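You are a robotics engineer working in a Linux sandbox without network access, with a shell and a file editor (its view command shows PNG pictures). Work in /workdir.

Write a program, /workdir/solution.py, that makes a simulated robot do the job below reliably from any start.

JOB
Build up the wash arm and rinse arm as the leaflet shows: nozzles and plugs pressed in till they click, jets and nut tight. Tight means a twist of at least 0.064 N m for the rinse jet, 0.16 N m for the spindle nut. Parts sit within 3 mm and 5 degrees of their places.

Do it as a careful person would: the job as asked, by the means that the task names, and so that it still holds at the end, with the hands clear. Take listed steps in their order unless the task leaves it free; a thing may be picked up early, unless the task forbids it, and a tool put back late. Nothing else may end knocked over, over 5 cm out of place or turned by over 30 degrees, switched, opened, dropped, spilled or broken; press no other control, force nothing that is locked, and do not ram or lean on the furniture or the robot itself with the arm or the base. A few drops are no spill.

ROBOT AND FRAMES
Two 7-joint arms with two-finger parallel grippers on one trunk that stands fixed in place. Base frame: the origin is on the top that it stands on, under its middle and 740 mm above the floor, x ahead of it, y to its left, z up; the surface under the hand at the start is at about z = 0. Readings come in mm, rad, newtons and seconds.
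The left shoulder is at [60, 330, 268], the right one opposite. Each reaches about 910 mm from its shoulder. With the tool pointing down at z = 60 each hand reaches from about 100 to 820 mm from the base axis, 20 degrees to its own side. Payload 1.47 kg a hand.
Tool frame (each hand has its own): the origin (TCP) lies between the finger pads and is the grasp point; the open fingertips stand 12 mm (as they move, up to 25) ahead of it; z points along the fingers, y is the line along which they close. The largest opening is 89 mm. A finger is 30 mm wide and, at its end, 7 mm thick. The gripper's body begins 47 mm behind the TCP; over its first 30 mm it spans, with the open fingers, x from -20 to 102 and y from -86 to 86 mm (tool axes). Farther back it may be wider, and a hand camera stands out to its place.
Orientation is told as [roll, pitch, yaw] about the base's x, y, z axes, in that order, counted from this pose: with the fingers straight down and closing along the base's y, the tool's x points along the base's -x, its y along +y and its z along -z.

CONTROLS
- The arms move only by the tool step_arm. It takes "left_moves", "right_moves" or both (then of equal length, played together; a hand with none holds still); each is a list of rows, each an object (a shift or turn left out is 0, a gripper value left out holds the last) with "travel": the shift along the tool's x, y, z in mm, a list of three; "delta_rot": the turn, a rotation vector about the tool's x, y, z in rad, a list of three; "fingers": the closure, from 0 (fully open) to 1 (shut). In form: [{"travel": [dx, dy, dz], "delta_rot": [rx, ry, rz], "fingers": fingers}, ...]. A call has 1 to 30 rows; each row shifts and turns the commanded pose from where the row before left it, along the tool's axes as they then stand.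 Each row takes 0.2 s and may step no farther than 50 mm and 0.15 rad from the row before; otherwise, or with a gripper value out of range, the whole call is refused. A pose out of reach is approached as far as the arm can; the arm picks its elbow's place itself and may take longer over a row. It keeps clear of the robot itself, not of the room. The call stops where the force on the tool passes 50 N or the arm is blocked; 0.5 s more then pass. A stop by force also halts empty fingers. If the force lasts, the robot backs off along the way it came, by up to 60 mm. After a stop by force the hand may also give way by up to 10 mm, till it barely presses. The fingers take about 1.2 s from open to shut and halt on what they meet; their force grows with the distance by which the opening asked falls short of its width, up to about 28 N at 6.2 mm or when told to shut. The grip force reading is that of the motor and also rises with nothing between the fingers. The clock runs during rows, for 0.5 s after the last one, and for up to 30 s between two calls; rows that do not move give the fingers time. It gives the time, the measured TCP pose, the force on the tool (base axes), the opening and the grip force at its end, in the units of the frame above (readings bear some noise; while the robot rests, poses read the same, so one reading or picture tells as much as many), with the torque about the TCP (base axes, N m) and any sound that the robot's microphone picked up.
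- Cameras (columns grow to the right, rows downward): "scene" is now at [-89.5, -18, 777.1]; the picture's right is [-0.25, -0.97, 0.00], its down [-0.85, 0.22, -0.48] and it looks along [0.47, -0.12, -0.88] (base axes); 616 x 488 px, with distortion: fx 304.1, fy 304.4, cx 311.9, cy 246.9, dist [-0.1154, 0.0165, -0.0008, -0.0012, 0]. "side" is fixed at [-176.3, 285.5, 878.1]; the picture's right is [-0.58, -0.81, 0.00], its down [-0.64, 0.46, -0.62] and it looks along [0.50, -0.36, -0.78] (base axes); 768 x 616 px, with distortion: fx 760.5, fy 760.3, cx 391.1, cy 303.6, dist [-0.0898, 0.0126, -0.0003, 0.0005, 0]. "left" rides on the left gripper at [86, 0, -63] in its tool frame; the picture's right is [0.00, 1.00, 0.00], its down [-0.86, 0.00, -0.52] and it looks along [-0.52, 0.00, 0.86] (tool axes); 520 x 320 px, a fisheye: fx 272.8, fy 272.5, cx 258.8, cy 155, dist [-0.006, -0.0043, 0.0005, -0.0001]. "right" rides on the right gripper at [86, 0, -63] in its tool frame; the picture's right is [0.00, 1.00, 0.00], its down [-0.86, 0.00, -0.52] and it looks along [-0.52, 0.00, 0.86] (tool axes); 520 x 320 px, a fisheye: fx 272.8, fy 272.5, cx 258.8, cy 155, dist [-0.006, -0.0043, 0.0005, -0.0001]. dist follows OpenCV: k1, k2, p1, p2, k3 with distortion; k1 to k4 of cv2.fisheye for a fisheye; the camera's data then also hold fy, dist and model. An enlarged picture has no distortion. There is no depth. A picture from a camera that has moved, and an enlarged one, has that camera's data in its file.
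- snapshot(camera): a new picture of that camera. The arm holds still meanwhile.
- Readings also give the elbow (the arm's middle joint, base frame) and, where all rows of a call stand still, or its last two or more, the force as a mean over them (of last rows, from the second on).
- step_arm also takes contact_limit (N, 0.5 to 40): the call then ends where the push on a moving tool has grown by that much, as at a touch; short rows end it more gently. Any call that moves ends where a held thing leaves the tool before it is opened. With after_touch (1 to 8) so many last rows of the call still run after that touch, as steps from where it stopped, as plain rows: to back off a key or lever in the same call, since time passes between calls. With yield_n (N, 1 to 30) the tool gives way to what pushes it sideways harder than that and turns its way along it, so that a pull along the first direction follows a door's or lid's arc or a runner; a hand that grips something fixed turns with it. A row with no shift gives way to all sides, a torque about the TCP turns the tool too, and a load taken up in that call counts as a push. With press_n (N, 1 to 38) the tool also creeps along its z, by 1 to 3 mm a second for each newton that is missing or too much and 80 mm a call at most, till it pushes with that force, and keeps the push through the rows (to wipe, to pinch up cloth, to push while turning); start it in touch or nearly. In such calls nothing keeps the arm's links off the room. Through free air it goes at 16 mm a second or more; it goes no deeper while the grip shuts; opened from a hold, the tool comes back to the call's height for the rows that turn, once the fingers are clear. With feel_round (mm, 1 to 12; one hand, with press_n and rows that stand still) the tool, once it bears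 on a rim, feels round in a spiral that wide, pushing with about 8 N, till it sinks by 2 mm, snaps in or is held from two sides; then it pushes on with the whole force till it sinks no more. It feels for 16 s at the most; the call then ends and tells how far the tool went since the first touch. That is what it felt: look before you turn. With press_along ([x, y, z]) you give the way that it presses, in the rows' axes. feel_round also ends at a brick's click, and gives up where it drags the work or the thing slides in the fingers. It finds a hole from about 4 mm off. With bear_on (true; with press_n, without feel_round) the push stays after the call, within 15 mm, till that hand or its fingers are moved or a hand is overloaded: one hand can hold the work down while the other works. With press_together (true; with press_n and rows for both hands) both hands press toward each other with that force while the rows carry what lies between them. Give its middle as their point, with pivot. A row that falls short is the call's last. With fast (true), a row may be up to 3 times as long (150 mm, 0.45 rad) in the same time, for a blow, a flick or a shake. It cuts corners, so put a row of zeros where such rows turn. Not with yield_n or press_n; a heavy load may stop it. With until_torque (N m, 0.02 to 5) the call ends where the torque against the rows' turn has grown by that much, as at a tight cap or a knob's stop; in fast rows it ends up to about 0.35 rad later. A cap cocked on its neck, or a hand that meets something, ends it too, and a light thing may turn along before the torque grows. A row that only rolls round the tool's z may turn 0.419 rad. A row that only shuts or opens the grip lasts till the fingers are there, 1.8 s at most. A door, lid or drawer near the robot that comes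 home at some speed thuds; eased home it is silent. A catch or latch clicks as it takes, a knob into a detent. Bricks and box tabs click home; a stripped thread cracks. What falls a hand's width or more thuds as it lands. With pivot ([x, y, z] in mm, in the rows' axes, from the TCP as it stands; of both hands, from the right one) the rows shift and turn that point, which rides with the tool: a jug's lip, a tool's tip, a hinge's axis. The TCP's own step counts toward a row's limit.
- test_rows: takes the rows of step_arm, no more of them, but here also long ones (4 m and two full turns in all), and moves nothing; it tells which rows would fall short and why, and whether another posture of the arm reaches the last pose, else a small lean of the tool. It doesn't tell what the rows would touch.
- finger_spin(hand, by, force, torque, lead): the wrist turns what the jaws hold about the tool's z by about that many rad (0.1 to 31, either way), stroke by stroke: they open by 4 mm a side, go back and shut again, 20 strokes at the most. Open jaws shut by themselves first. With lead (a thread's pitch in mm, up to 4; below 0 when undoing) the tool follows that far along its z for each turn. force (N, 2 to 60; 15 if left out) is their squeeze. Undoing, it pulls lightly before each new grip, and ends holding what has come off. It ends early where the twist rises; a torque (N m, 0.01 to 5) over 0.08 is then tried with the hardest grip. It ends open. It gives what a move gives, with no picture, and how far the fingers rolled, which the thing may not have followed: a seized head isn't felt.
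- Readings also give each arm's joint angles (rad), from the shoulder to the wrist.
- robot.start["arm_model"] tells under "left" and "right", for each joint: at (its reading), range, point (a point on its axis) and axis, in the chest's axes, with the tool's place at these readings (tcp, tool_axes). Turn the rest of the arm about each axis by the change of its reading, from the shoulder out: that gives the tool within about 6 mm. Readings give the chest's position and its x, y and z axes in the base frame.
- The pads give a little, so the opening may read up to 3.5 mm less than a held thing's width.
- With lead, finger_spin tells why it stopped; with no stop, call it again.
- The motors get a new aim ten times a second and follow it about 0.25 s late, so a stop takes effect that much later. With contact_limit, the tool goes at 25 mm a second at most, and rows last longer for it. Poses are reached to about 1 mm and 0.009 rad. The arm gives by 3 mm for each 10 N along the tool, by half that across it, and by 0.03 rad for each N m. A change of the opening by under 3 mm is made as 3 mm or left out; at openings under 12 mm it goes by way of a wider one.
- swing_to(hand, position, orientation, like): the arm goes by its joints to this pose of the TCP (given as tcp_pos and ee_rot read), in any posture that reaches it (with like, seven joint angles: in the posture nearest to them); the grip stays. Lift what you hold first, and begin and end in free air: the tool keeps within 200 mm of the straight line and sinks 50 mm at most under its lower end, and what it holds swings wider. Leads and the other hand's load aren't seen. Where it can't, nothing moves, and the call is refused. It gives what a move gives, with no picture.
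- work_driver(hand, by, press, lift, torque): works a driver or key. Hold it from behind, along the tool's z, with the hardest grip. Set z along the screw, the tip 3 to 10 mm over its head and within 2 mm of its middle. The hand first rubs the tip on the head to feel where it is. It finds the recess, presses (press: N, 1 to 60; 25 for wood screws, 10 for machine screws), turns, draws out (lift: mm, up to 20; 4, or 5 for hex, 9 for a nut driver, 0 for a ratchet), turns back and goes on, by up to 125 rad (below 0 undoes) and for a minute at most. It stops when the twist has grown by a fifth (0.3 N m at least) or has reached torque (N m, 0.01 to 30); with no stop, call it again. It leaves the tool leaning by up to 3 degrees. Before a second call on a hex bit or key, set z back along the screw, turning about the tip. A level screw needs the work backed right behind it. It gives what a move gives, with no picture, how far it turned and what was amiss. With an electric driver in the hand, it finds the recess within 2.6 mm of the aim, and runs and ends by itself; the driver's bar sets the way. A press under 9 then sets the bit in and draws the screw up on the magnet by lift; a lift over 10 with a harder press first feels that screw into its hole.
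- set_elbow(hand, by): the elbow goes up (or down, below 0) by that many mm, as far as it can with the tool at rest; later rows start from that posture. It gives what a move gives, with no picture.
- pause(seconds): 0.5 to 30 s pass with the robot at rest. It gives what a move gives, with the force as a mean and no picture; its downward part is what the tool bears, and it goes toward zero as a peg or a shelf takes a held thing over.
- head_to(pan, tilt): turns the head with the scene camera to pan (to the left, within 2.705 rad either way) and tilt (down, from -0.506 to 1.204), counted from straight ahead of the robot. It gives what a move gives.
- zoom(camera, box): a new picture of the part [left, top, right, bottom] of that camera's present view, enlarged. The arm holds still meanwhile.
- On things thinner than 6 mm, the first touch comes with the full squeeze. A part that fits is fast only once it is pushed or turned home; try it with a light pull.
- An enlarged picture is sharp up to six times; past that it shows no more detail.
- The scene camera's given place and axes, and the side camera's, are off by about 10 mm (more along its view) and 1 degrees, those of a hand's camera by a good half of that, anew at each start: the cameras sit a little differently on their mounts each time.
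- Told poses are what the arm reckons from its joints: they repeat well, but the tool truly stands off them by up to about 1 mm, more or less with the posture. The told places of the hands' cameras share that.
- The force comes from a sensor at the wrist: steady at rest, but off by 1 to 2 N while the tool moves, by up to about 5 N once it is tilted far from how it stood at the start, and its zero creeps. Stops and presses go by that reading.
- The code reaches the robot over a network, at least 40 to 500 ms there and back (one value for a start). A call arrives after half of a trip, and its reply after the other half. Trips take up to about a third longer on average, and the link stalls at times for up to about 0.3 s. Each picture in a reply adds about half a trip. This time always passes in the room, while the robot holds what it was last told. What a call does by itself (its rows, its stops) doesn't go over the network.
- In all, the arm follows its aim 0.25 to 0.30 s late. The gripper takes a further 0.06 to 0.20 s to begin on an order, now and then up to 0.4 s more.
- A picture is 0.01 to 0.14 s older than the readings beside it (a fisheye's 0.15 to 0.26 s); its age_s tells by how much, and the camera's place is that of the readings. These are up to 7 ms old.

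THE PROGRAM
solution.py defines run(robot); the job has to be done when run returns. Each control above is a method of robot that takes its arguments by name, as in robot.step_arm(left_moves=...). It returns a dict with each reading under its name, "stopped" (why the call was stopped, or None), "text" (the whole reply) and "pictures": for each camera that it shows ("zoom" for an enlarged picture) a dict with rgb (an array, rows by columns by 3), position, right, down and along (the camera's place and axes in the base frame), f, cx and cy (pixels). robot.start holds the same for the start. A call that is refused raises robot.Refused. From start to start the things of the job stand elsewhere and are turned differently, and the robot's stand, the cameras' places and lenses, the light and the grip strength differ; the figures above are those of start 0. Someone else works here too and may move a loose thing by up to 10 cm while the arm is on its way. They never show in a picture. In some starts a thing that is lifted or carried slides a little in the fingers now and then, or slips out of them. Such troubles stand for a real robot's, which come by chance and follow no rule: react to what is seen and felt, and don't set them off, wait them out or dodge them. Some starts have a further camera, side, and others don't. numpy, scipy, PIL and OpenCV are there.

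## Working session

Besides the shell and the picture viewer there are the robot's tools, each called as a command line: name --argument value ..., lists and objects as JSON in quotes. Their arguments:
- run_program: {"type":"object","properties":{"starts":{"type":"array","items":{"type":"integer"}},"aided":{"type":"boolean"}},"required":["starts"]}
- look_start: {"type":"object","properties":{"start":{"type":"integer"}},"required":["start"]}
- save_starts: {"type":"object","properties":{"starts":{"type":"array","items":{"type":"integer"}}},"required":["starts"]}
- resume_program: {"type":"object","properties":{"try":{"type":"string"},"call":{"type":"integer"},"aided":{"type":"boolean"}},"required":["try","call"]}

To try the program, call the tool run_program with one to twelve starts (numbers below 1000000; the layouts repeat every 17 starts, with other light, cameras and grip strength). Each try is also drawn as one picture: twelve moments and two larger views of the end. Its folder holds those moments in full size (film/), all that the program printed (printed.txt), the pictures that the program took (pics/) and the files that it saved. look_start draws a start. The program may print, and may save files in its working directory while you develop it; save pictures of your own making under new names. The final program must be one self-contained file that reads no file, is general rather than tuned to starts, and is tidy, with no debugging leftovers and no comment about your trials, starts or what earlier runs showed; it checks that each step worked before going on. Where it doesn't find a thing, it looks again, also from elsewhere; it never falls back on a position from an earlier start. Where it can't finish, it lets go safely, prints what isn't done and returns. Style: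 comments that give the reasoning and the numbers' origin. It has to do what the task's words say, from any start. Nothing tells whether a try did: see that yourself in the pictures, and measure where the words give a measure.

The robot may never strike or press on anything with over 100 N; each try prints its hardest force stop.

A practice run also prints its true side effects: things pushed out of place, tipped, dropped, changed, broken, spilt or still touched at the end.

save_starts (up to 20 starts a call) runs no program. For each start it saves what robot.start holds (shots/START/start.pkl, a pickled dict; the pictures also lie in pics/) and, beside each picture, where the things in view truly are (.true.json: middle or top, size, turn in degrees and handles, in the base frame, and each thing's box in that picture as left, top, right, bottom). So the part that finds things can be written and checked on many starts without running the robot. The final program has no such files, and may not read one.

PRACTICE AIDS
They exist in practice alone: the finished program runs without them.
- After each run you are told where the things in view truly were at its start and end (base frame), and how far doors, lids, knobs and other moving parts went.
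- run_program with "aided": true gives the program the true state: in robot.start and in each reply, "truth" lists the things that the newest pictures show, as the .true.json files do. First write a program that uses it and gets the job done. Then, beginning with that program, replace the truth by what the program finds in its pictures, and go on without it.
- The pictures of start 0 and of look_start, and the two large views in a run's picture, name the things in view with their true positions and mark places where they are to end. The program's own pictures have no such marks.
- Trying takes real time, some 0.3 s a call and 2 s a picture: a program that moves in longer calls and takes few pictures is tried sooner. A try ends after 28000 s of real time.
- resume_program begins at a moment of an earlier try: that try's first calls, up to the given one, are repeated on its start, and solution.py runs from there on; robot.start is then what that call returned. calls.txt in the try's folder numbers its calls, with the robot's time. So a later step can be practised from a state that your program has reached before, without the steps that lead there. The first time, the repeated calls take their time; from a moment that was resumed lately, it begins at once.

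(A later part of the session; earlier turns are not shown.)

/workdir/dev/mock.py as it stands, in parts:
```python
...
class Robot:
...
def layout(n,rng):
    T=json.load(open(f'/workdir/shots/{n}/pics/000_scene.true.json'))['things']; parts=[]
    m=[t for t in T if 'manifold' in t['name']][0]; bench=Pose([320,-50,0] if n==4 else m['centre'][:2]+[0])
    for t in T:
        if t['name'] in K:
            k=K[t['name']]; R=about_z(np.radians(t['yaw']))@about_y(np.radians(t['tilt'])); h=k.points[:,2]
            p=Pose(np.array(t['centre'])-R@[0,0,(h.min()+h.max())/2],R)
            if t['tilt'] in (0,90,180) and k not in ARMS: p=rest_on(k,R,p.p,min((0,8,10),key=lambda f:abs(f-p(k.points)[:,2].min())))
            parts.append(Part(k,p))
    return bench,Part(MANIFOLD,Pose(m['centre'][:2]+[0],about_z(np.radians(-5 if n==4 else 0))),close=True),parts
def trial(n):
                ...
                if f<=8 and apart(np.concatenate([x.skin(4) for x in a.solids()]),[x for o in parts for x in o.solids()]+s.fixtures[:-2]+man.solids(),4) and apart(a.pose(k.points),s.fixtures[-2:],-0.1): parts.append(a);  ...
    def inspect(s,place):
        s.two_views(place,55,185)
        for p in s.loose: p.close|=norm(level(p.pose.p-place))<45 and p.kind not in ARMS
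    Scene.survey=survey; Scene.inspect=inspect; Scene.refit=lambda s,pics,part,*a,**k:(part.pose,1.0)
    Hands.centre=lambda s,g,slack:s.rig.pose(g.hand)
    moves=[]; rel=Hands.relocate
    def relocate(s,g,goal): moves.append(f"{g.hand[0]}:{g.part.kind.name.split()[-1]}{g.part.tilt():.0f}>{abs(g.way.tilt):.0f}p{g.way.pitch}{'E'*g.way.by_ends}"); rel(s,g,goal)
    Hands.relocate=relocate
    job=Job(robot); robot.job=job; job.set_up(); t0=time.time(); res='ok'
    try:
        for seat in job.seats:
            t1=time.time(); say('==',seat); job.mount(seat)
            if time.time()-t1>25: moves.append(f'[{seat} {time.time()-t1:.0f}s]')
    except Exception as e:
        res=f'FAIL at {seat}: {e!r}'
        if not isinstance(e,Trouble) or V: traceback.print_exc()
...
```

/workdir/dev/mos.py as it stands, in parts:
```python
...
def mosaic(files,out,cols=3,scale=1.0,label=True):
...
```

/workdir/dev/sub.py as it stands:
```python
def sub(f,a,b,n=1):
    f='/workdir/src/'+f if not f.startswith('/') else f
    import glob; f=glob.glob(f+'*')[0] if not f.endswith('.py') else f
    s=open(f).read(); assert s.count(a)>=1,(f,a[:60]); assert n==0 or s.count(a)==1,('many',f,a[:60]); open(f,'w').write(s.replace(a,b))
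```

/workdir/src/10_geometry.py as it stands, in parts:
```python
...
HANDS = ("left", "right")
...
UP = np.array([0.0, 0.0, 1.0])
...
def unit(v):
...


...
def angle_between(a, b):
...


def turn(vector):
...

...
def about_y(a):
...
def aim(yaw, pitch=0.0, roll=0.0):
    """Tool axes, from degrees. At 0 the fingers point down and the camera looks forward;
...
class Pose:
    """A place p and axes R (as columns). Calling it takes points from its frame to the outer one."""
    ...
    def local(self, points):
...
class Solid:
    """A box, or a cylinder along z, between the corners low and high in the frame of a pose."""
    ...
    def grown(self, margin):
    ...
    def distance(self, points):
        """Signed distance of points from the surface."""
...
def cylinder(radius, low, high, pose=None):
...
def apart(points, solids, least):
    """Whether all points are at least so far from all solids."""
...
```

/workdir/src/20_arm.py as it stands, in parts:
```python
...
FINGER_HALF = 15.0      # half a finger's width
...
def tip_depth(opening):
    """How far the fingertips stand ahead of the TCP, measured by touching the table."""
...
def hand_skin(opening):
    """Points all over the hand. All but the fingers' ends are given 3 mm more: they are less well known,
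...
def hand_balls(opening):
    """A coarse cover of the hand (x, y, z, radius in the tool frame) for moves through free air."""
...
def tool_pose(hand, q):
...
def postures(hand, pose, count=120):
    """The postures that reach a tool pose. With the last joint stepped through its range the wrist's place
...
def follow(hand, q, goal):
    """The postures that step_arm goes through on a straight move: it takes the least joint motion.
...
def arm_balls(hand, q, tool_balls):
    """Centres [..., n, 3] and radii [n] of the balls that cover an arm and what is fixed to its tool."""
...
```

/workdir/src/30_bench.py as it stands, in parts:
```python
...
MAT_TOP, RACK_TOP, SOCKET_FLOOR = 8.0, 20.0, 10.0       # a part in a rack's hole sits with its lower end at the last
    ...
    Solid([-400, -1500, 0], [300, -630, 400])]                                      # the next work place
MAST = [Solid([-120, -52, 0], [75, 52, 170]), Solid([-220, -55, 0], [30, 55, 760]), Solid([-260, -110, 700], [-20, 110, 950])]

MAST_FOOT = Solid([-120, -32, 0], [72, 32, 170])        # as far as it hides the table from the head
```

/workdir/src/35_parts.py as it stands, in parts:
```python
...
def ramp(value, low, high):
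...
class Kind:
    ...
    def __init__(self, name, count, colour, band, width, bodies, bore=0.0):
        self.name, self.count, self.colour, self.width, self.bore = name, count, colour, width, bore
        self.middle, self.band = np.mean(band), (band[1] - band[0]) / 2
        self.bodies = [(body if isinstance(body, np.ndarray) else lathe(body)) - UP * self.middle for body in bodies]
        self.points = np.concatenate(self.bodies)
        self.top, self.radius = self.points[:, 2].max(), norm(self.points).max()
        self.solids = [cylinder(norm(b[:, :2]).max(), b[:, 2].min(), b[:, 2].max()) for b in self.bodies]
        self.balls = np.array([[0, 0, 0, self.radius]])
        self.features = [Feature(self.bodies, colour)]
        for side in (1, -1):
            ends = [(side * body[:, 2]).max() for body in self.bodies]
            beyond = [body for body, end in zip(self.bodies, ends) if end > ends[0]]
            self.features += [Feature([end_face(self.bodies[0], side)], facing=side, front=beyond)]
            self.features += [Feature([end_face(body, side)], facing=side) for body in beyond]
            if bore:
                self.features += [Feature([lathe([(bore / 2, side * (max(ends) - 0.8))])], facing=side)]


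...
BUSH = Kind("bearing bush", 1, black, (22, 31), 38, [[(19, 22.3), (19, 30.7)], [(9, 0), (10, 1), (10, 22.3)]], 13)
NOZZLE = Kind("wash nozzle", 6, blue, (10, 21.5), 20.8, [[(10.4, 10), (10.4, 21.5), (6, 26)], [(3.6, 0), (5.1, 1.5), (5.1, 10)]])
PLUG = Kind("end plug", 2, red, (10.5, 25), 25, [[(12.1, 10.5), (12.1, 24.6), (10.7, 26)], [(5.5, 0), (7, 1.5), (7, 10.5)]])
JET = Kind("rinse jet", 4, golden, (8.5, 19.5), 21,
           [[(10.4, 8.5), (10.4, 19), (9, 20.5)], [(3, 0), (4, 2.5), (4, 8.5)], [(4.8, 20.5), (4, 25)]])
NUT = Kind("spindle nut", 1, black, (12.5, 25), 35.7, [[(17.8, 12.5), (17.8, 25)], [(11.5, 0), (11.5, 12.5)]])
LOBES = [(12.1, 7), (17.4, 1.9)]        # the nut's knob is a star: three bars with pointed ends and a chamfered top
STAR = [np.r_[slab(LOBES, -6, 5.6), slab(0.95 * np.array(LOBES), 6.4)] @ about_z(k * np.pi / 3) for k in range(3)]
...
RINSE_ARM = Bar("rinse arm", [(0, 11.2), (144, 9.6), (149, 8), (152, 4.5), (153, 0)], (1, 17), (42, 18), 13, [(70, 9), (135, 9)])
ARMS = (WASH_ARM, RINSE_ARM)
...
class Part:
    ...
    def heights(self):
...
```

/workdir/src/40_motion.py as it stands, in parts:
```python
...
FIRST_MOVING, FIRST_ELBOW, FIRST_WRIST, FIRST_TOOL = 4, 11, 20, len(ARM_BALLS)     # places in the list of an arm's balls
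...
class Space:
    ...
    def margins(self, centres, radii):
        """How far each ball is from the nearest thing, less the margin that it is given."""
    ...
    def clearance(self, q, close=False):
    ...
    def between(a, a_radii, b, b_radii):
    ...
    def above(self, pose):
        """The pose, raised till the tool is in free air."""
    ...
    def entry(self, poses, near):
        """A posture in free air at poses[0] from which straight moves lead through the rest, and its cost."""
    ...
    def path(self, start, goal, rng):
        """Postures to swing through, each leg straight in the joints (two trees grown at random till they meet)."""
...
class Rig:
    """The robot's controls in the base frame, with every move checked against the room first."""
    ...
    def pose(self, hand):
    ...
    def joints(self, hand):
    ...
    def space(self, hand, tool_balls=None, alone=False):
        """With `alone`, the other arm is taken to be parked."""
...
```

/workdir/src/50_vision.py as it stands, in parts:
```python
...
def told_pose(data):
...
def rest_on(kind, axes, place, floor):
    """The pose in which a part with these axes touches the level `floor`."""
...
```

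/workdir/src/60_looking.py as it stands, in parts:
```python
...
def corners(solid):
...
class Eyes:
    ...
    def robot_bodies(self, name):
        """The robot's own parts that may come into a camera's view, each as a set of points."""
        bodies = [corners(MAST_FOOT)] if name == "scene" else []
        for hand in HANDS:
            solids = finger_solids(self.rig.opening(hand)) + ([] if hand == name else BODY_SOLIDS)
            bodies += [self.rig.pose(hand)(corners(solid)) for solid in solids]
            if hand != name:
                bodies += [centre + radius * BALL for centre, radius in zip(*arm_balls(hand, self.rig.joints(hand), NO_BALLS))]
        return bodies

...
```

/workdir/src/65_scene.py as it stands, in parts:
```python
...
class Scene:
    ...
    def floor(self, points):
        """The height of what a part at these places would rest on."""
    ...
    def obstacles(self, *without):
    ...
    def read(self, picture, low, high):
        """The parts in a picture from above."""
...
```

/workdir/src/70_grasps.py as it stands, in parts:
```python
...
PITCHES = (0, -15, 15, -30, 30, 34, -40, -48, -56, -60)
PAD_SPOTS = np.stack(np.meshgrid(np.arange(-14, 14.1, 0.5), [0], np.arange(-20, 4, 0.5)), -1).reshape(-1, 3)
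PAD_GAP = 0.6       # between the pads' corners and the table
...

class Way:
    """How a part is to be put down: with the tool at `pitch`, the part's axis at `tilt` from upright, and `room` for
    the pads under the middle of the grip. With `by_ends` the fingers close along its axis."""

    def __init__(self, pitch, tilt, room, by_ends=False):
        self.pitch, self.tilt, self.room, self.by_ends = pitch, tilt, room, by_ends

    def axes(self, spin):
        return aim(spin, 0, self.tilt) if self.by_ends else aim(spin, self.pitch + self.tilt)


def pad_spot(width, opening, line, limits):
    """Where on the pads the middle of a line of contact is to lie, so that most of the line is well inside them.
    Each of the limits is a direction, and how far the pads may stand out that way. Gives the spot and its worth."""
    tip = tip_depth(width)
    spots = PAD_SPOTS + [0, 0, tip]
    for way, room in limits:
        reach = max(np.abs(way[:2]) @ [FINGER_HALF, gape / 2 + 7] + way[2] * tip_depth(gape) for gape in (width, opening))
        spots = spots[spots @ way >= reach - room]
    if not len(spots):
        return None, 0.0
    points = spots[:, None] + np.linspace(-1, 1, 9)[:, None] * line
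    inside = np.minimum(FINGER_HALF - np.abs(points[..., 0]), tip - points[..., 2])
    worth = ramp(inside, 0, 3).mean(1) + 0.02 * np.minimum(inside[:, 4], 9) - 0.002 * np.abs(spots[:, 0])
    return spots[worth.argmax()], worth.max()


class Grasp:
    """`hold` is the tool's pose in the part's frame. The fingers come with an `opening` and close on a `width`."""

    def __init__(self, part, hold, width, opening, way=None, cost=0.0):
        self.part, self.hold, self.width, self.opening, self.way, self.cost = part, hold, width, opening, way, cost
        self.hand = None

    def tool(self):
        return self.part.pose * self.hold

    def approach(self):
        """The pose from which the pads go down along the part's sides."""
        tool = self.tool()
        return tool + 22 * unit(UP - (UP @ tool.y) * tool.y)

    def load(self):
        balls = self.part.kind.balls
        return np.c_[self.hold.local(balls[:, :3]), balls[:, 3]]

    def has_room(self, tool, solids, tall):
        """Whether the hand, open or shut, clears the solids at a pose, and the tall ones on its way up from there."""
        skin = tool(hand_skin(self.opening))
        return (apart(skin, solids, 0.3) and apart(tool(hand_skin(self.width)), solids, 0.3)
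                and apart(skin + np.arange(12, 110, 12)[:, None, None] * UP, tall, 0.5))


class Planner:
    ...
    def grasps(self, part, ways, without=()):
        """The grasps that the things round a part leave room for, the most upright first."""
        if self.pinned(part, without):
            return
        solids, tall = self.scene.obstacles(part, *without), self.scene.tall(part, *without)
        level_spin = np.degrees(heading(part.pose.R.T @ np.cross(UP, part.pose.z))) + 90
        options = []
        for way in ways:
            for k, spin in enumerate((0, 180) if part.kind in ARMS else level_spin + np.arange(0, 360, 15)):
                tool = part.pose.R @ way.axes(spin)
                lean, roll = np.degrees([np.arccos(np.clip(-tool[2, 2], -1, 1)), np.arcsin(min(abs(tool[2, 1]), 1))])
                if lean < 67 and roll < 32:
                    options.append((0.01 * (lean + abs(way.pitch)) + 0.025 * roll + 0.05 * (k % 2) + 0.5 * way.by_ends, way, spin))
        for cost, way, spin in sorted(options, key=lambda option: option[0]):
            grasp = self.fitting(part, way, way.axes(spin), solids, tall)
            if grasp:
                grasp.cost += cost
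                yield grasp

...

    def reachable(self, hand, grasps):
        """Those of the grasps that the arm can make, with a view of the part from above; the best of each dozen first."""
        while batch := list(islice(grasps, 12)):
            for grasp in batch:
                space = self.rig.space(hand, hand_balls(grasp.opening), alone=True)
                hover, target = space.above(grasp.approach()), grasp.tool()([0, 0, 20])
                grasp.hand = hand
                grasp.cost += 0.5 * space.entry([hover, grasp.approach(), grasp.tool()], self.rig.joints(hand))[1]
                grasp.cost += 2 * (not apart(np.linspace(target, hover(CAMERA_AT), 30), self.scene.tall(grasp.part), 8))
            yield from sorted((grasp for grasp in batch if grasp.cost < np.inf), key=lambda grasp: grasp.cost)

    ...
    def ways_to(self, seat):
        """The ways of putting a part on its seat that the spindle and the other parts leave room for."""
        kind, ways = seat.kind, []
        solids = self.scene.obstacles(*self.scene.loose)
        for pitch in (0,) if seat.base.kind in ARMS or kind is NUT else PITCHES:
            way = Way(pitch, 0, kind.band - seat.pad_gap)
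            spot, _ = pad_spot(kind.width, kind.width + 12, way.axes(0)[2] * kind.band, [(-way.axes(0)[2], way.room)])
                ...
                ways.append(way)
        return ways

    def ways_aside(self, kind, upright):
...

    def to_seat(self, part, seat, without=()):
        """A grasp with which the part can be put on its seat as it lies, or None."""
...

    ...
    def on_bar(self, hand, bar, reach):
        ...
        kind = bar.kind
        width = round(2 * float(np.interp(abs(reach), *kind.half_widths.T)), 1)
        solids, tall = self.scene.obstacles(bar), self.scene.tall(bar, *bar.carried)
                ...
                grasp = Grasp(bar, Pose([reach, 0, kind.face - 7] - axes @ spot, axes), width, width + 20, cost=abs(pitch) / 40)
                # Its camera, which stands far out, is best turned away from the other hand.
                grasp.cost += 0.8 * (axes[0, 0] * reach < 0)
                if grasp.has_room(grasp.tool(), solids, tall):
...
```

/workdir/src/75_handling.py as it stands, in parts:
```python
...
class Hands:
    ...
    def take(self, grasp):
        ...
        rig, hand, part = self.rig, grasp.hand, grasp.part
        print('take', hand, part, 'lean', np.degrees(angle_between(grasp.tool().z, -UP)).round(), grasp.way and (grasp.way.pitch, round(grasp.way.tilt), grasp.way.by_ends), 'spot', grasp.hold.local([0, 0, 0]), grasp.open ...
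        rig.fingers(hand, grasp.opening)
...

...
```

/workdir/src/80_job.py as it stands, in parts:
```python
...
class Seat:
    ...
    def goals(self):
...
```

```bash
cd /workdir; cat >> dev/mock.py <<'E'
def why(job,part,ways):
    P=job.planner; G=list(P.grasps(part,ways)); print('geometric',len(G),[(g.way.pitch,round(g.way.tilt),round(np.degrees(angle_between(g.tool().z,-UP)))) for g in G][:14])
    for h in HANDS:
        for g in G[:6]:
            sp=job.rig.space(h,hand_balls(g.opening),alone=True); q=postures(h,g.tool()); n0=len(q)
            q=q[(np.abs(q[:, 0]) < 2.6) & (np.abs(q[:, 2]) < 2.4) & (q[:, 3] > 0.55)]
            c=sp.clearance(q,True) if len(q) else [-99]; hov=sp.above(g.approach())
            print(h,n0,len(q),'best clear %.0f'%np.max(c),q[np.argmax(c)] if len(q) else '', 'hover',hov.p-g.tool().p,'entry',sp.entry([hov,g.approach(),g.tool()],job.rig.joints(h))[1])
E
sed -i 's/^    Hands.relocate=rel$/    Hands.relocate=rel; globals().update(job=job,seat=seat)/' dev/mock.py
cat > /tmp/w.py <<'E'
import sys
exec(open('/workdir/dev/mock.py').read())
for n,k,up in ((0,RINSE_ARM,1),(1,RINSE_ARM,1),(3,BUSH,0),(9,PLUG,0),(14,PLUG,0)):
    trial(n); part=[p for p in job.scene.loose if p.kind is k][0]; print(part)
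    why(job,part,job.planner.ways_aside(k,up))
E
OMP_NUM_THREADS=1 python3 /tmp/w.py 2>&1 | cut -c1-200
```

```text
    blocker of rinse[ 178. -152.    9.] t0 a92 s1.00 : None
0 FAIL at rinse arm: Astray('no rinse arm is to be had') cpu 19 sim 1196 calls 579 l:nozzle90>90p0E l:nozzle90>0p-60 l:nozzle90>90p0 l:nozzle90>0p-60 l:nozzle90>0p-60 l:nozzle90>90p0E l:nozzle90>0p-56
rinse[ 178. -152.    9.] t0 a92 s1.00
geometric 0 []
    blocker of rinse[132.  13.  14.] t10 a83 s1.00 : None
1 FAIL at rinse arm: Astray('no rinse arm is to be had') cpu 21 sim 1287 calls 624 r:sleeve0>0p0 r:nut0>0p0 l:nozzle90>90p15 l:nozzle90>0p-60 l:nozzle90>90p34 l:nozzle90>0p-56 l:nozzle90>90p0 l:nozzle
rinse[132.  13.  14.] t10 a83 s1.00
geometric 0 []
    blocker of bush[139.  -90.    4.2] t180 a-154 s1.00 : None
3 FAIL at bearing bush: Astray('no bearing bush is to be had') cpu 4 sim 237 calls 109 r:sleeve0>0p0 l:nozzle0>0p0
bush[139.  -90.    4.2] t180 a-154 s1.00
geometric 0 []
    blocker of plug[144.  195.    8.3] t180 a76 s1.00 : None
9 FAIL at end plug at +180 mm: Astray('no end plug is to be had') cpu 16 sim 1086 calls 521 r:bush0>0p0 r:sleeve0>0p0 l:nozzle90>0p-60 l:nozzle90>90p0 l:nozzle90>0p-60 l:nozzle90>0p-56 l:nozzle90>90p0
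plug[144.  195.    8.3] t180 a76 s1.00
geometric 0 []
    blocker of thrust[237. 113.  12.] t0 a169 s1.00? : rinse[193.  47.  20.] t5 a-116 s1.00?
    blocker of thrust[237. 113.  12.] t0 a169 s1.00? : rinse[193.  47.  20.] t5 a-116 s1.00
    blocker of nozzle[290.1 410.6  10.4] t90 a109 s1.00 : plug[307.  387.    8.3] t180 a-97 s1.00?
    blocker of plug[307.  387.    8.3] t180 a-97 s1.00 : None
14 FAIL at end plug at +180 mm: Astray('no end plug is to be had') cpu 26 sim 1279 calls 619 l:arm5>0p15 r:bush0>0p0 r:sleeve0>0p0 l:nozzle90>90p0 l:nozzle90>0p-60 l:nozzle90>0p-60 l:nozzle90>90p-15 l
plug[307.  387.    8.3] t180 a-97 s1.00
geometric 0 []
```

```bash
cd /workdir; cat > /tmp/w.py <<'E'
import sys
exec(open('/workdir/dev/mock.py').read())
for n in (0,1):
    robot=Robot(); trial.__code__; 
    M=Job.mount; Job.mount=lambda s,seat:None; trial(n); Job.mount=M
    S=job.scene
    for p in S.loose: p.close=True
    part=[p for p in S.loose if p.kind is RINSE_ARM][0]; way=Way(0,0,8.4); axes=way.axes(0)
    for lift in (0,4,8):
        spot,worth=pad_spot(42,48,axes[2]*9,[(-(part.pose.R@axes)[2],part.pose.p[2]-max(part.heights()[0],S.floor(part.pose.p))-0.6-lift)])
        print(n,lift,spot,worth,part.heights())
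        if spot is None: continue
        T=part.pose*Pose(-axes@spot,axes); sk=T(hand_skin(48))
        print([(s.pose.p,round(s.distance(sk).min(),1)) for s in S.obstacles() if s.distance(sk).min()<2])
E
OMP_NUM_THREADS=1 python3 /tmp/w.py 2>&1 | cut -c1-250
```

```text
0 ok cpu 0 sim 7 calls 3 
0 0 [ 0.   0.  15.9] 0.984074074074074 (np.float64(0.0), np.float64(18.0))
[(array([ 370., -100.,    4.]), np.float64(-2.3)), (array([ 370., -400.,  -50.]), np.float64(1.8))]
0 4 [ 0.   0.  19.9] 0.7003703703703703 (np.float64(0.0), np.float64(18.0))
[(array([ 370., -100.,    4.]), np.float64(-2.2))]
0 8 [ 0.   0.  23.9] 0.4166666666666667 (np.float64(0.0), np.float64(18.0))
[(array([ 370., -100.,    4.]), np.float64(1.8))]
1 ok cpu 0 sim 9 calls 4 
1 0 [-6.   0.  11.9] 1.168 (np.float64(-20.446633207138007), np.float64(48.44663320713801))
[(array([320.,  50.,   4.]), np.float64(-3.9)), (array([ 320., -250.,  -50.]), np.float64(1.4)), (array([-22.5,   0. ,  85. ]), np.float64(-18.8))]
1 4 [-6.5  0.  15.9] 0.971074074074074 (np.float64(-20.446633207138007), np.float64(48.44663320713801))
[(array([320.,  50.,   4.]), np.float64(-2.5)), (array([-22.5,   0. ,  85. ]), np.float64(-18.8))]
1 8 [-9.5  0.  19.4] 0.7098888888888888 (np.float64(-20.446633207138007), np.float64(48.44663320713801))
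[(array([320.,  50.,   4.]), np.float64(1.4)), (array([-22.5,   0. ,  85. ]), np.float64(-19.1))]
```

```bash
cd /workdir; cat > /tmp/w.py <<'E'
exec(open('/workdir/dev/off.py').read())
ims=[]
for st,c,box in ((1,'side',None),(0,'side',None),(1,'scene',None)):
    f=f'/workdir/shots/{st}/pics/000_{c}.png'
    import os
    if not os.path.exists(f): continue
    d=json.load(open(f[:-4]+'.json')); im=cv2.imread(f); T=told_pose(d)
    K=np.array([[d['f'],0,d['cx']],[0,d['fy'],d['cy']],[0,0,1]])
    pr=lambda P:cv2.projectPoints(T.local(P).reshape(-1,1,3),np.zeros(3),np.zeros(3),K,np.array(d['dist'],float))[0].reshape(-1,2)
    k=4; im=cv2.resize((255*(im/255.)**0.55).astype(np.uint8),None,fx=k,fy=k,interpolation=cv2.INTER_CUBIC)
    for z,col in ((0,(0,255,255)),(170,(255,0,255))):
        P=np.array([[75,52,z],[75,-52,z],[-120,-52,z],[-120,52,z]],float); cv2.polylines(im,[(pr(P)*k).astype(np.int32)],True,col,1)
    u,v=(pr(np.array([[10,0,60.]]))[0]*k).astype(int); a=im[max(0,v-330):v+330,max(0,u-330):u+330]; ims.append(cv2.copyMakeBorder(a,0,660-a.shape[0],0,660-a.shape[1],0)); print(st,c,d['position'])
mosaic(ims,'/tmp/a.png',len(ims))
E
python3 /tmp/w.py
```

```text
1 side [558.5, 483.3, 876.4]
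0 side [-176.3, 285.5, 878.1]
1 scene [-92.6, 4.4, 772.7]
```

View /tmp/a.png

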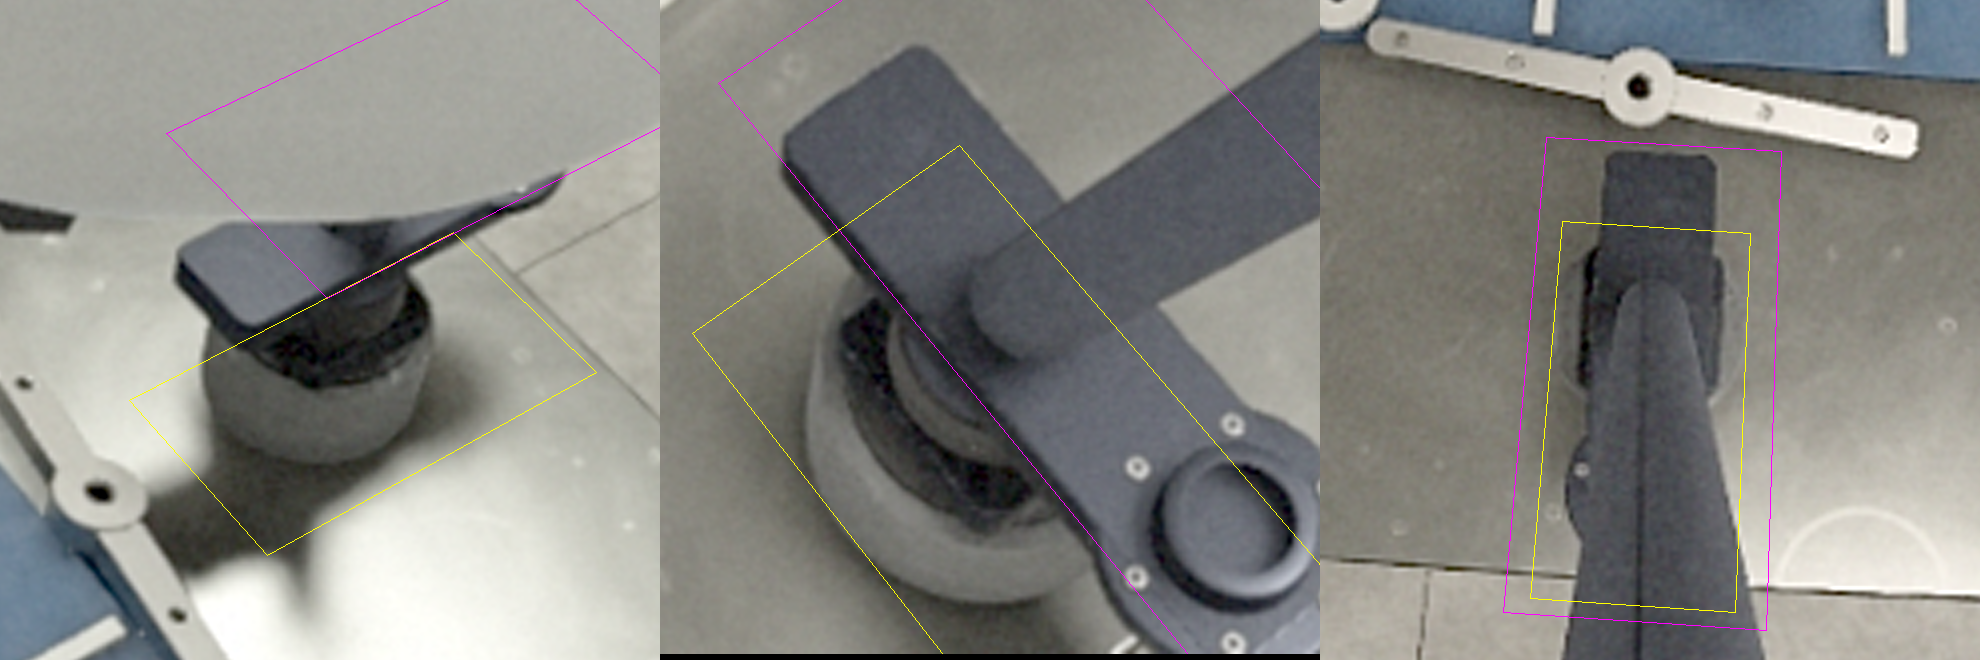

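```bash
cd /workdir; cat > /tmp/w.py <<'E'
exec(open('/workdir/dev/off.py').read())
rays=[]
for st,c,px in ((1,'side',[(243,324),(177,250),(345,255),(320,463),(205,385),(432,330)]),(0,'side',[(118,143),(262,38),(355,312),(150,470),(300,600),(200,555)]),(1,'scene',[(285,152),(396,155),(325,300),(245,350),(420,350),(420,350)])):
    d=json.load(open(f'/workdir/shots/{st}/pics/000_{c}.json')); T=told_pose(d)
    K=np.array([[d['f'],0,d['cx']],[0,d['fy'],d['cy']],[0,0,1]]); D=np.array(d['dist'],float)
    u,v=(cv2.projectPoints(T.local([10,0,60.]).reshape(-1,1,3),np.zeros(3),np.zeros(3),K,D)[0].ravel()*4).astype(int)
    uv=(np.array(px,float)+[max(0,u-330),max(0,v-330)])/4
    r=unit(np.c_[cv2.undistortPoints(uv[:,None],K,D)[:,0],np.ones(len(uv))]@T.R.T); rays.append((T.p,r))
for i in range(3):
    A=sum(np.eye(3)-np.outer(r[i],r[i]) for p,r in rays); b=sum((np.eye(3)-np.outer(r[i],r[i]))@p for p,r in rays); print(np.linalg.solve(A,b))
for p,r in rays: print([ (p-r[i]*p[2]/r[i][2]).round()[:2] for i in (3,4,5)])
E
python3 /tmp/w.py
```

```text
[ 78.41  25.22 121.16]
[ 78.93 -25.09 121.33]
[  9.41   2.81 105.31]
[array([23., 24.]), array([ 40., -41.]), array([-71., -10.])]
[array([22., 49.]), array([-33.,  38.]), array([-6., 53.])]
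[array([ 5., 45.]), array([ 11., -49.]), array([ 11., -49.])]
```

```bash
cd /workdir; python3 - <<'E'
exec(open('/workdir/dev/sub.py').read())
sub('30','''MAST = [Solid([-120, -52, 0], [75, 52, 170]), Solid([-220, -55, 0], [30, 55, 760]), Solid([-260, -110, 700], [-20, 110, 950])]

MAST_FOOT = Solid([-120, -32, 0], [72, 32, 170])        # as far as it hides the table from the head''','''# The head's mast between the arms, in the base frame: the plate that sticks out ahead, the foot, the pole and the head.
MAST = [Solid([-160, -28, 106], [81, 28, 124]), cylinder(52, 0, 106), Solid([-220, -50, 0], [25, 50, 760]),
        Solid([-260, -110, 700], [-20, 110, 950])]''')
sub('60','corners(MAST_FOOT)','corners(MAST[0].grown(3))')
sub('35','''        self.balls = np.array([[0, 0, 0, self.radius]])
''','''        self.balls = np.array([[0, 0, 0, self.radius]])
        self.bands = [(0.0, self.band, width)]      # where it can be gripped: the middle along z, half the length, the width
''')
sub('35','''LOBES = [''','''for stemmed in (BUSH, NOZZLE, PLUG, JET, NUT):      # the second body is the stem
    stemmed.bands.append((stemmed.solids[1].pose.p[2], stemmed.solids[1].half[2] - 1, 2 * stemmed.solids[1].half[0]))
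LOBES = [''')
s=open('src/70_grasps.py').read()
a=s.index('class Way:'); b=s.index('def pad_spot')
s=s[:a]+'''class Way:
    """How a part is to be gripped and put down. The fingers take it by a `band`, or by its two ends where that is
    None. It is put down with the tool at `pitch` and its axis at `tilt` from upright. On its seat the pads end
    `pad_gap` above the band's lower edge; else the table is the limit."""

    def __init__(self, kind, band, pitch, tilt=0, pad_gap=None):
        self.pitch, self.tilt, self.by_ends = pitch, tilt, band is None
        ends = kind.points[:, 2]
        middle, half, self.width = band or ((ends.min() + ends.max()) / 2, 4.0, float(np.ptp(ends)))
        self.middle = middle * UP
        self.line = half * (UP if self.by_ends else self.axes(0)[2])        # of contact, in the tool frame
        self.room = half - pad_gap if pad_gap else rest_on(kind, about_y(np.radians(tilt)), [0, 0], 0)(self.middle)[2] - PAD_GAP
        self.cost = 0.01 * abs(pitch) + 0.5 * (band != kind.bands[0])

    def axes(self, spin):
        """The tool's axes in the part's frame."""
        return aim(spin, 0, self.tilt) if self.by_ends else aim(spin, self.pitch + self.tilt)

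    def grasp(self, part, spin, opening, *limits):
        """The grasp that has the line of contact well inside the pads, or None where too little of it is on them.
        Each of the limits is a direction in the tool frame, and how far the pads may stand out that way from the line's middle."""
        tip = tip_depth(self.width)
        spots = PAD_SPOTS + [0, 0, tip]
        for way, room in limits + ((-aim(0, self.pitch)[2], self.room),):
            reach = max(np.abs(way[:2]) @ [FINGER_HALF, gape / 2 + 7] + way[2] * tip_depth(gape) for gape in (self.width, opening))
            spots = spots[spots @ way >= reach - room]
        points = spots[:, None] + np.linspace(-1, 1, 9)[:, None] * self.line
        inside = np.minimum(FINGER_HALF - np.abs(points[..., 0]), tip - points[..., 2])
        covered = ramp(inside, 0, 3).mean(1)
        worth = covered + 0.02 * np.minimum(inside[:, 4], 9) - 0.002 * np.abs(spots[:, 0])
        if not len(spots) or covered[worth.argmax()] < 0.38:
            return None
        axes = self.axes(spin)
        return Grasp(part, Pose(self.middle - axes @ spots[worth.argmax()], axes), self, opening, self.cost + 2 * (1.2 - worth.max()))


'''+s[s.index('class Grasp:'):]
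s=s.replace('''The fingers come with an `opening` and close on a `width`."""

    def __init__(self, part, hold, width, opening, way=None, cost=0.0):
        self.part, self.hold, self.width, self.opening, self.way, self.cost = part, hold, width, opening, way, cost
        self.hand = None
''','''The fingers come to it with an `opening`."""

    def __init__(self, part, hold, way, opening, cost):
        self.part, self.hold, self.way, self.opening, self.cost = part, hold, way, opening, cost
        self.width, self.hand = way.width, None
''')
a=s.index('                    options.append((0.01'); b=s.index('    def reachable')
s=s[:a]+'''                    options.append((0.01 * lean + 0.025 * roll + 0.05 * (k % 2), way, spin))
        for cost, way, spin in sorted(options, key=lambda option: option[0] + option[1].cost):
            if grasp := self.fitting(part, way, spin, solids, tall):
                grasp.cost += cost
                yield grasp

    def fitting(self, part, way, spin, solids, tall):
        """The deepest grasp that there is room for; the last one tried leaves a finger on the mat's edge."""
        down = -(part.pose.R @ way.axes(spin))[2]
        height = part.pose(way.middle)[2] - max(part.heights()[0], self.scene.floor(part.pose.p)) - PAD_GAP
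        for lift in (0, 2, 4, 6, MAT_TOP):
            for spare in (12, 6):
                grasp = way.grasp(part, spin, way.width + spare, (down, height - lift))
                if (grasp and grasp.has_room(grasp.tool(), solids, tall) and apart(grasp.approach()(hand_skin(grasp.opening)), solids, 1)
                        and all(apart(grasp.hold(hand_skin(gape)), part.kind.solids, 0.2) for gape in (way.width + 1, grasp.opening))):
                    grasp.cost += 0.06 * (12 - spare)
                    return grasp
        return None

'''+s[b:]
a=s.index('            way = Way(pitch, 0, kind.band'); b=s.index('    def to_seat')
s=s[:a]+'''            way = Way(kind, kind.bands[0], pitch, pad_gap=seat.pad_gap)
            grasp = way.grasp(None, 0, kind.width + 12)
            if grasp and any(grasp.has_room(goal * grasp.hold, solids, self.rig.work) for goal in seat.goals()):
                ways.append(way)
        return ways

    @staticmethod
    def ways_aside(kind, upright):
        if upright:
            return [Way(kind, band, pitch) for band in kind.bands for pitch in PITCHES]
        if len(kind.bands) == 1:
            return []
        return ([Way(kind, band, pitch, tilt) for band in kind.bands for pitch in PITCHES for tilt in (90, -90)]
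                + [Way(kind, None, 0, tilt) for tilt in (90, -90)])

'''+s[b:]
a=s.index('        width = round(2 * float(np.interp'); b=s.index('                # Its camera, which')
s=s[:a]+'''        band = kind.face - 7, 7, round(2 * float(np.interp(abs(reach), *kind.half_widths.T)), 1)
        solids, tall = self.scene.obstacles(bar), self.scene.tall(bar, *bar.carried)
        grasps = []
        for spin in (0, 180):
            for pitch in (0, -20, 20):
                grasp = Way(kind, band, pitch, pad_gap=0.1).grasp(bar, spin, band[2] + 20)
                grasp.hold += [reach, 0, 0]
'''+s[b:]
s=s.replace('0.8 * (axes[0, 0] * reach < 0)','0.8 * (grasp.hold.x[0] * reach < 0)')
open('src/70_grasps.py','w').write(s)
sub('75',"grasp.way and (grasp.way.pitch, round(grasp.way.tilt), grasp.way.by_ends), 'spot', grasp.hold.local([0, 0, 0])","(grasp.way.pitch, round(grasp.way.tilt), grasp.width), 'spot', grasp.hold.local(grasp.way.middle)")
sub('/workdir/dev/mock.py',"@about_y(np.radians(t['tilt'])); h=","@turn(np.radians(t['tilt'])*np.eye(3)[0 if k in ARMS else 1]); h=")
sub('/workdir/dev/mock.py',"{'E'*g.way.by_ends}","{'E' if g.way.by_ends else 'S'*(g.width!=g.part.kind.width)}")
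E
cat > /tmp/w.py <<'E'
import sys
exec(open('/workdir/dev/mock.py').read())
_sw=Rig.swing; _mv=Rig.move
def parts_of(sp,q):
    c,r=arm_balls(sp.hand,q,sp.tool_balls); m=sp.margins(c,r)[4:]
    return dict(q=q.round(2),margin=(m.min().round(),m.argmin()+4),other=sp.between(c[4:],r[4:],sp.other,sp.other_radii).round()-15,own=sp.between(c[20:],r[20:],c[:11],r[:11]).round()-10,fold=sp.between(c[FIRST_TOOL:],r[FIRST_TOOL:],c[11:21],r[11:21]).round()-10,all=sp.clearance(q).round(),p=tool_pose(sp.hand,q).p)
def sw(s,h,g):
    try: return _sw(s,h,g)
    except NoWay: print('swing',parts_of(s.space(h),s.joints(h)),parts_of(s.space(h),g),sep='\n'); traceback.print_stack(limit=4); raise
def mv(s,h,g,*a,**k):
    try: return _mv(s,h,g,*a,**k)
    except NoWay:
        p=follow(h,s.joints(h),g); print('move',parts_of(s.space(h),s.joints(h)),g.p,None if p is None else parts_of(s.space(h),p[-1]),sep='\n'); traceback.print_stack(limit=4); raise
Rig.swing=sw; Rig.move=mv
for n in eval(sys.argv[1]+','): trial(n)
E
for i in "0,2,7,1" "8,3,9,14"; do (OMP_NUM_THREADS=1 timeout 570 python3 /tmp/w.py $i 2>&1 | cut -c1-420 > "/tmp/m${i:0:1}.txt" &) ; done; sleep 170; cat /tmp/m0.txt /tmp/m8.txt
```

```text
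0 ok cpu 30 sim 2075 calls 812 l:nozzle90>90p0E l:nozzle90>0p-60 l:nozzle90>90p0 l:nozzle90>0p-60 l:nozzle90>0p-60 l:nozzle90>90p0E l:nozzle90>0p-56 l:nozzle90>90p0 l:nozzle90>0p-60 l:nozzle90>0p-56 r:jet90>0p-60
2 ok cpu 47 sim 2359 calls 948 r:bush0>0p0 r:jet0>0p0 r:nozzle90>0p-60 l:nozzle90>90p-15 l:nozzle90>0p30 l:nozzle90>90p15 l:nozzle90>0p-60 l:nozzle90>90p15 l:nozzle90>0p-60 l:nozzle90>0p-48 l:nozzle90>90p0E l:nozzle90>0p-60 r:jet0>0p30 r:jet0>0p15 r:jet0>0p30
7 ok cpu 42 sim 2364 calls 951 r:sleeve0>0p0 l:nozzle90>90p0 r:nut0>0p0 r:jet0>0p0 r:jet0>0p15 l:nozzle90>0p-60 l:nozzle90>90p0E l:nozzle90>0p-60 l:nozzle90>90p15 l:nozzle90>0p-56 l:nozzle90>0p-60 l:nozzle90>90p0 l:nozzle90>0p34 l:plug99>90p0 l:plug90>0p34 l:plug90>0p30 r:jet90>0p-60
  File "<string>", line 1792, in put_down
  File "<string>", line 1772, in carry
  File "<string>", line 793, in go
  File "/tmp/w.py", line 9, in sw
    except NoWay: print('swing',parts_of(s.space(h),s.joints(h)),parts_of(s.space(h),g),sep='\n'); traceback.print_stack(limit=4); raise
swing
{'q': array([ 1.4, -0.5, -0.3,  3. , -1.3,  0.4, -1.4]), 'margin': (np.float64(8.0), np.int64(41)), 'other': np.float64(261.0), 'own': np.float64(56.0), 'fold': np.float64(154.0), 'all': np.float64(8.0), 'p': array([199.3, -61.2,  91.8])}
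{'q': array([ 0.6,  1.2,  1.4,  2.1, -1.9,  2.1,  2.5]), 'margin': (np.float64(0.0), np.int64(24)), 'other': np.float64(4.0), 'own': np.float64(151.0), 'fold': np.float64(74.0), 'all': np.float64(0.0), 'p': array([220.6, 155. ,  84.4])}
1 FAIL at rinse jet at -135 mm: NoWay('the right arm finds no path') cpu 34 sim 1856 calls 780 r:sleeve0>0p0 r:nut0>0p0 l:nozzle90>90p15 l:nozzle90>0p-60 l:nozzle90>90p34 l:nozzle90>0p-60 l:nozzle90>90p0 l:nozzle90>0p34 l:nozzle90>0p30 l:nozzle90>0p-60 l:plug0>0p0 r:jet90>90p-15 r:jet90>0p-60
  File "<string>", line 1798, in put_down
  File "<string>", line 1751, in let_go
  File "<string>", line 799, in rise
  File "/tmp/w.py", line 13, in mv
    p=follow(h,s.joints(h),g); print('move',parts_of(s.space(h),s.joints(h)),g.p,None if p is None else parts_of(s.space(h),p[-1]),sep='\n'); traceback.print_stack(limit=4); raise
move
{'q': array([ 1.2,  0.1, -0.7,  2.7, -2.8, -0.6,  0.2]), 'margin': (np.float64(-40.0), np.int64(34)), 'other': np.float64(376.0), 'own': np.float64(38.0), 'fold': np.float64(111.0), 'all': np.float64(-40.0), 'p': array([169.2, 210. ,  42.7])}
[169.2 210.   92.7]
None
8 FAIL at wash nozzle at +100 mm: NoWay('the left arm has no room for a straight move') cpu 10 sim 528 calls 248 r:sleeve0>0p0 r:washer0>0p0 r:jet0>0p0 l:nozzle90>90p-56 l:nozzle90>0p30 l:nozzle90>90p-15
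3 ok cpu 36 sim 2111 calls 830 r:sleeve0>0p0 l:nozzle0>0p0 r:bush180>90p34 r:bush90>0p30 l:nozzle90>90p0 l:nozzle90>0p-60 l:nozzle90>90p0E l:nozzle90>0p-60 l:nozzle99>90p0 l:nozzle90>0p-60 l:nozzle90>90p15 l:nozzle90>0p30 l:plug0>0p0 r:jet90>0p-60
    blocker of plug[144.  195.    8.3] t180 a76 s1.00 : None
9 FAIL at end plug at +180 mm: Astray('no end plug is to be had') cpu 27 sim 1058 calls 513 r:bush0>0p0 r:sleeve0>0p0 l:nozzle90>0p-60 l:nozzle90>90p0 l:nozzle90>0p30 l:nozzle90>0p-56 l:nozzle90>90p0E l:nozzle90>0p-60 l:nozzle90>0p-60 l:nozzle90>0p30 l:plug0>0p0
    blocker of thrust[237. 113.  12.] t0 a169 s1.00? : rinse[193.  47.  20.] t5 a-116 s1.00?
    blocker of thrust[237. 113.  12.] t0 a169 s1.00? : rinse[193.  47.  20.] t5 a-116 s1.00
    blocker of nozzle[290.1 410.6  10.4] t90 a109 s1.00 : plug[307.  387.    8.3] t180 a-97 s1.00?
    blocker of plug[307.  387.    8.3] t180 a-97 s1.00 : None
14 FAIL at end plug at +180 mm: Astray('no end plug is to be had') cpu 38 sim 1315 calls 633 l:arm5>0p15 r:bush0>0p0 r:sleeve0>0p0 l:nozzle90>90p0 l:nozzle90>0p-60 l:nozzle90>0p-60 l:nozzle90>90p-15 l:nozzle90>0p34 l:nozzle90>90p15 l:nozzle90>0p30 l:nozzle90>90p-15 l:nozzle90>0p-60 l:nozzle90>0p-56 l:plug0>0p-15
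```

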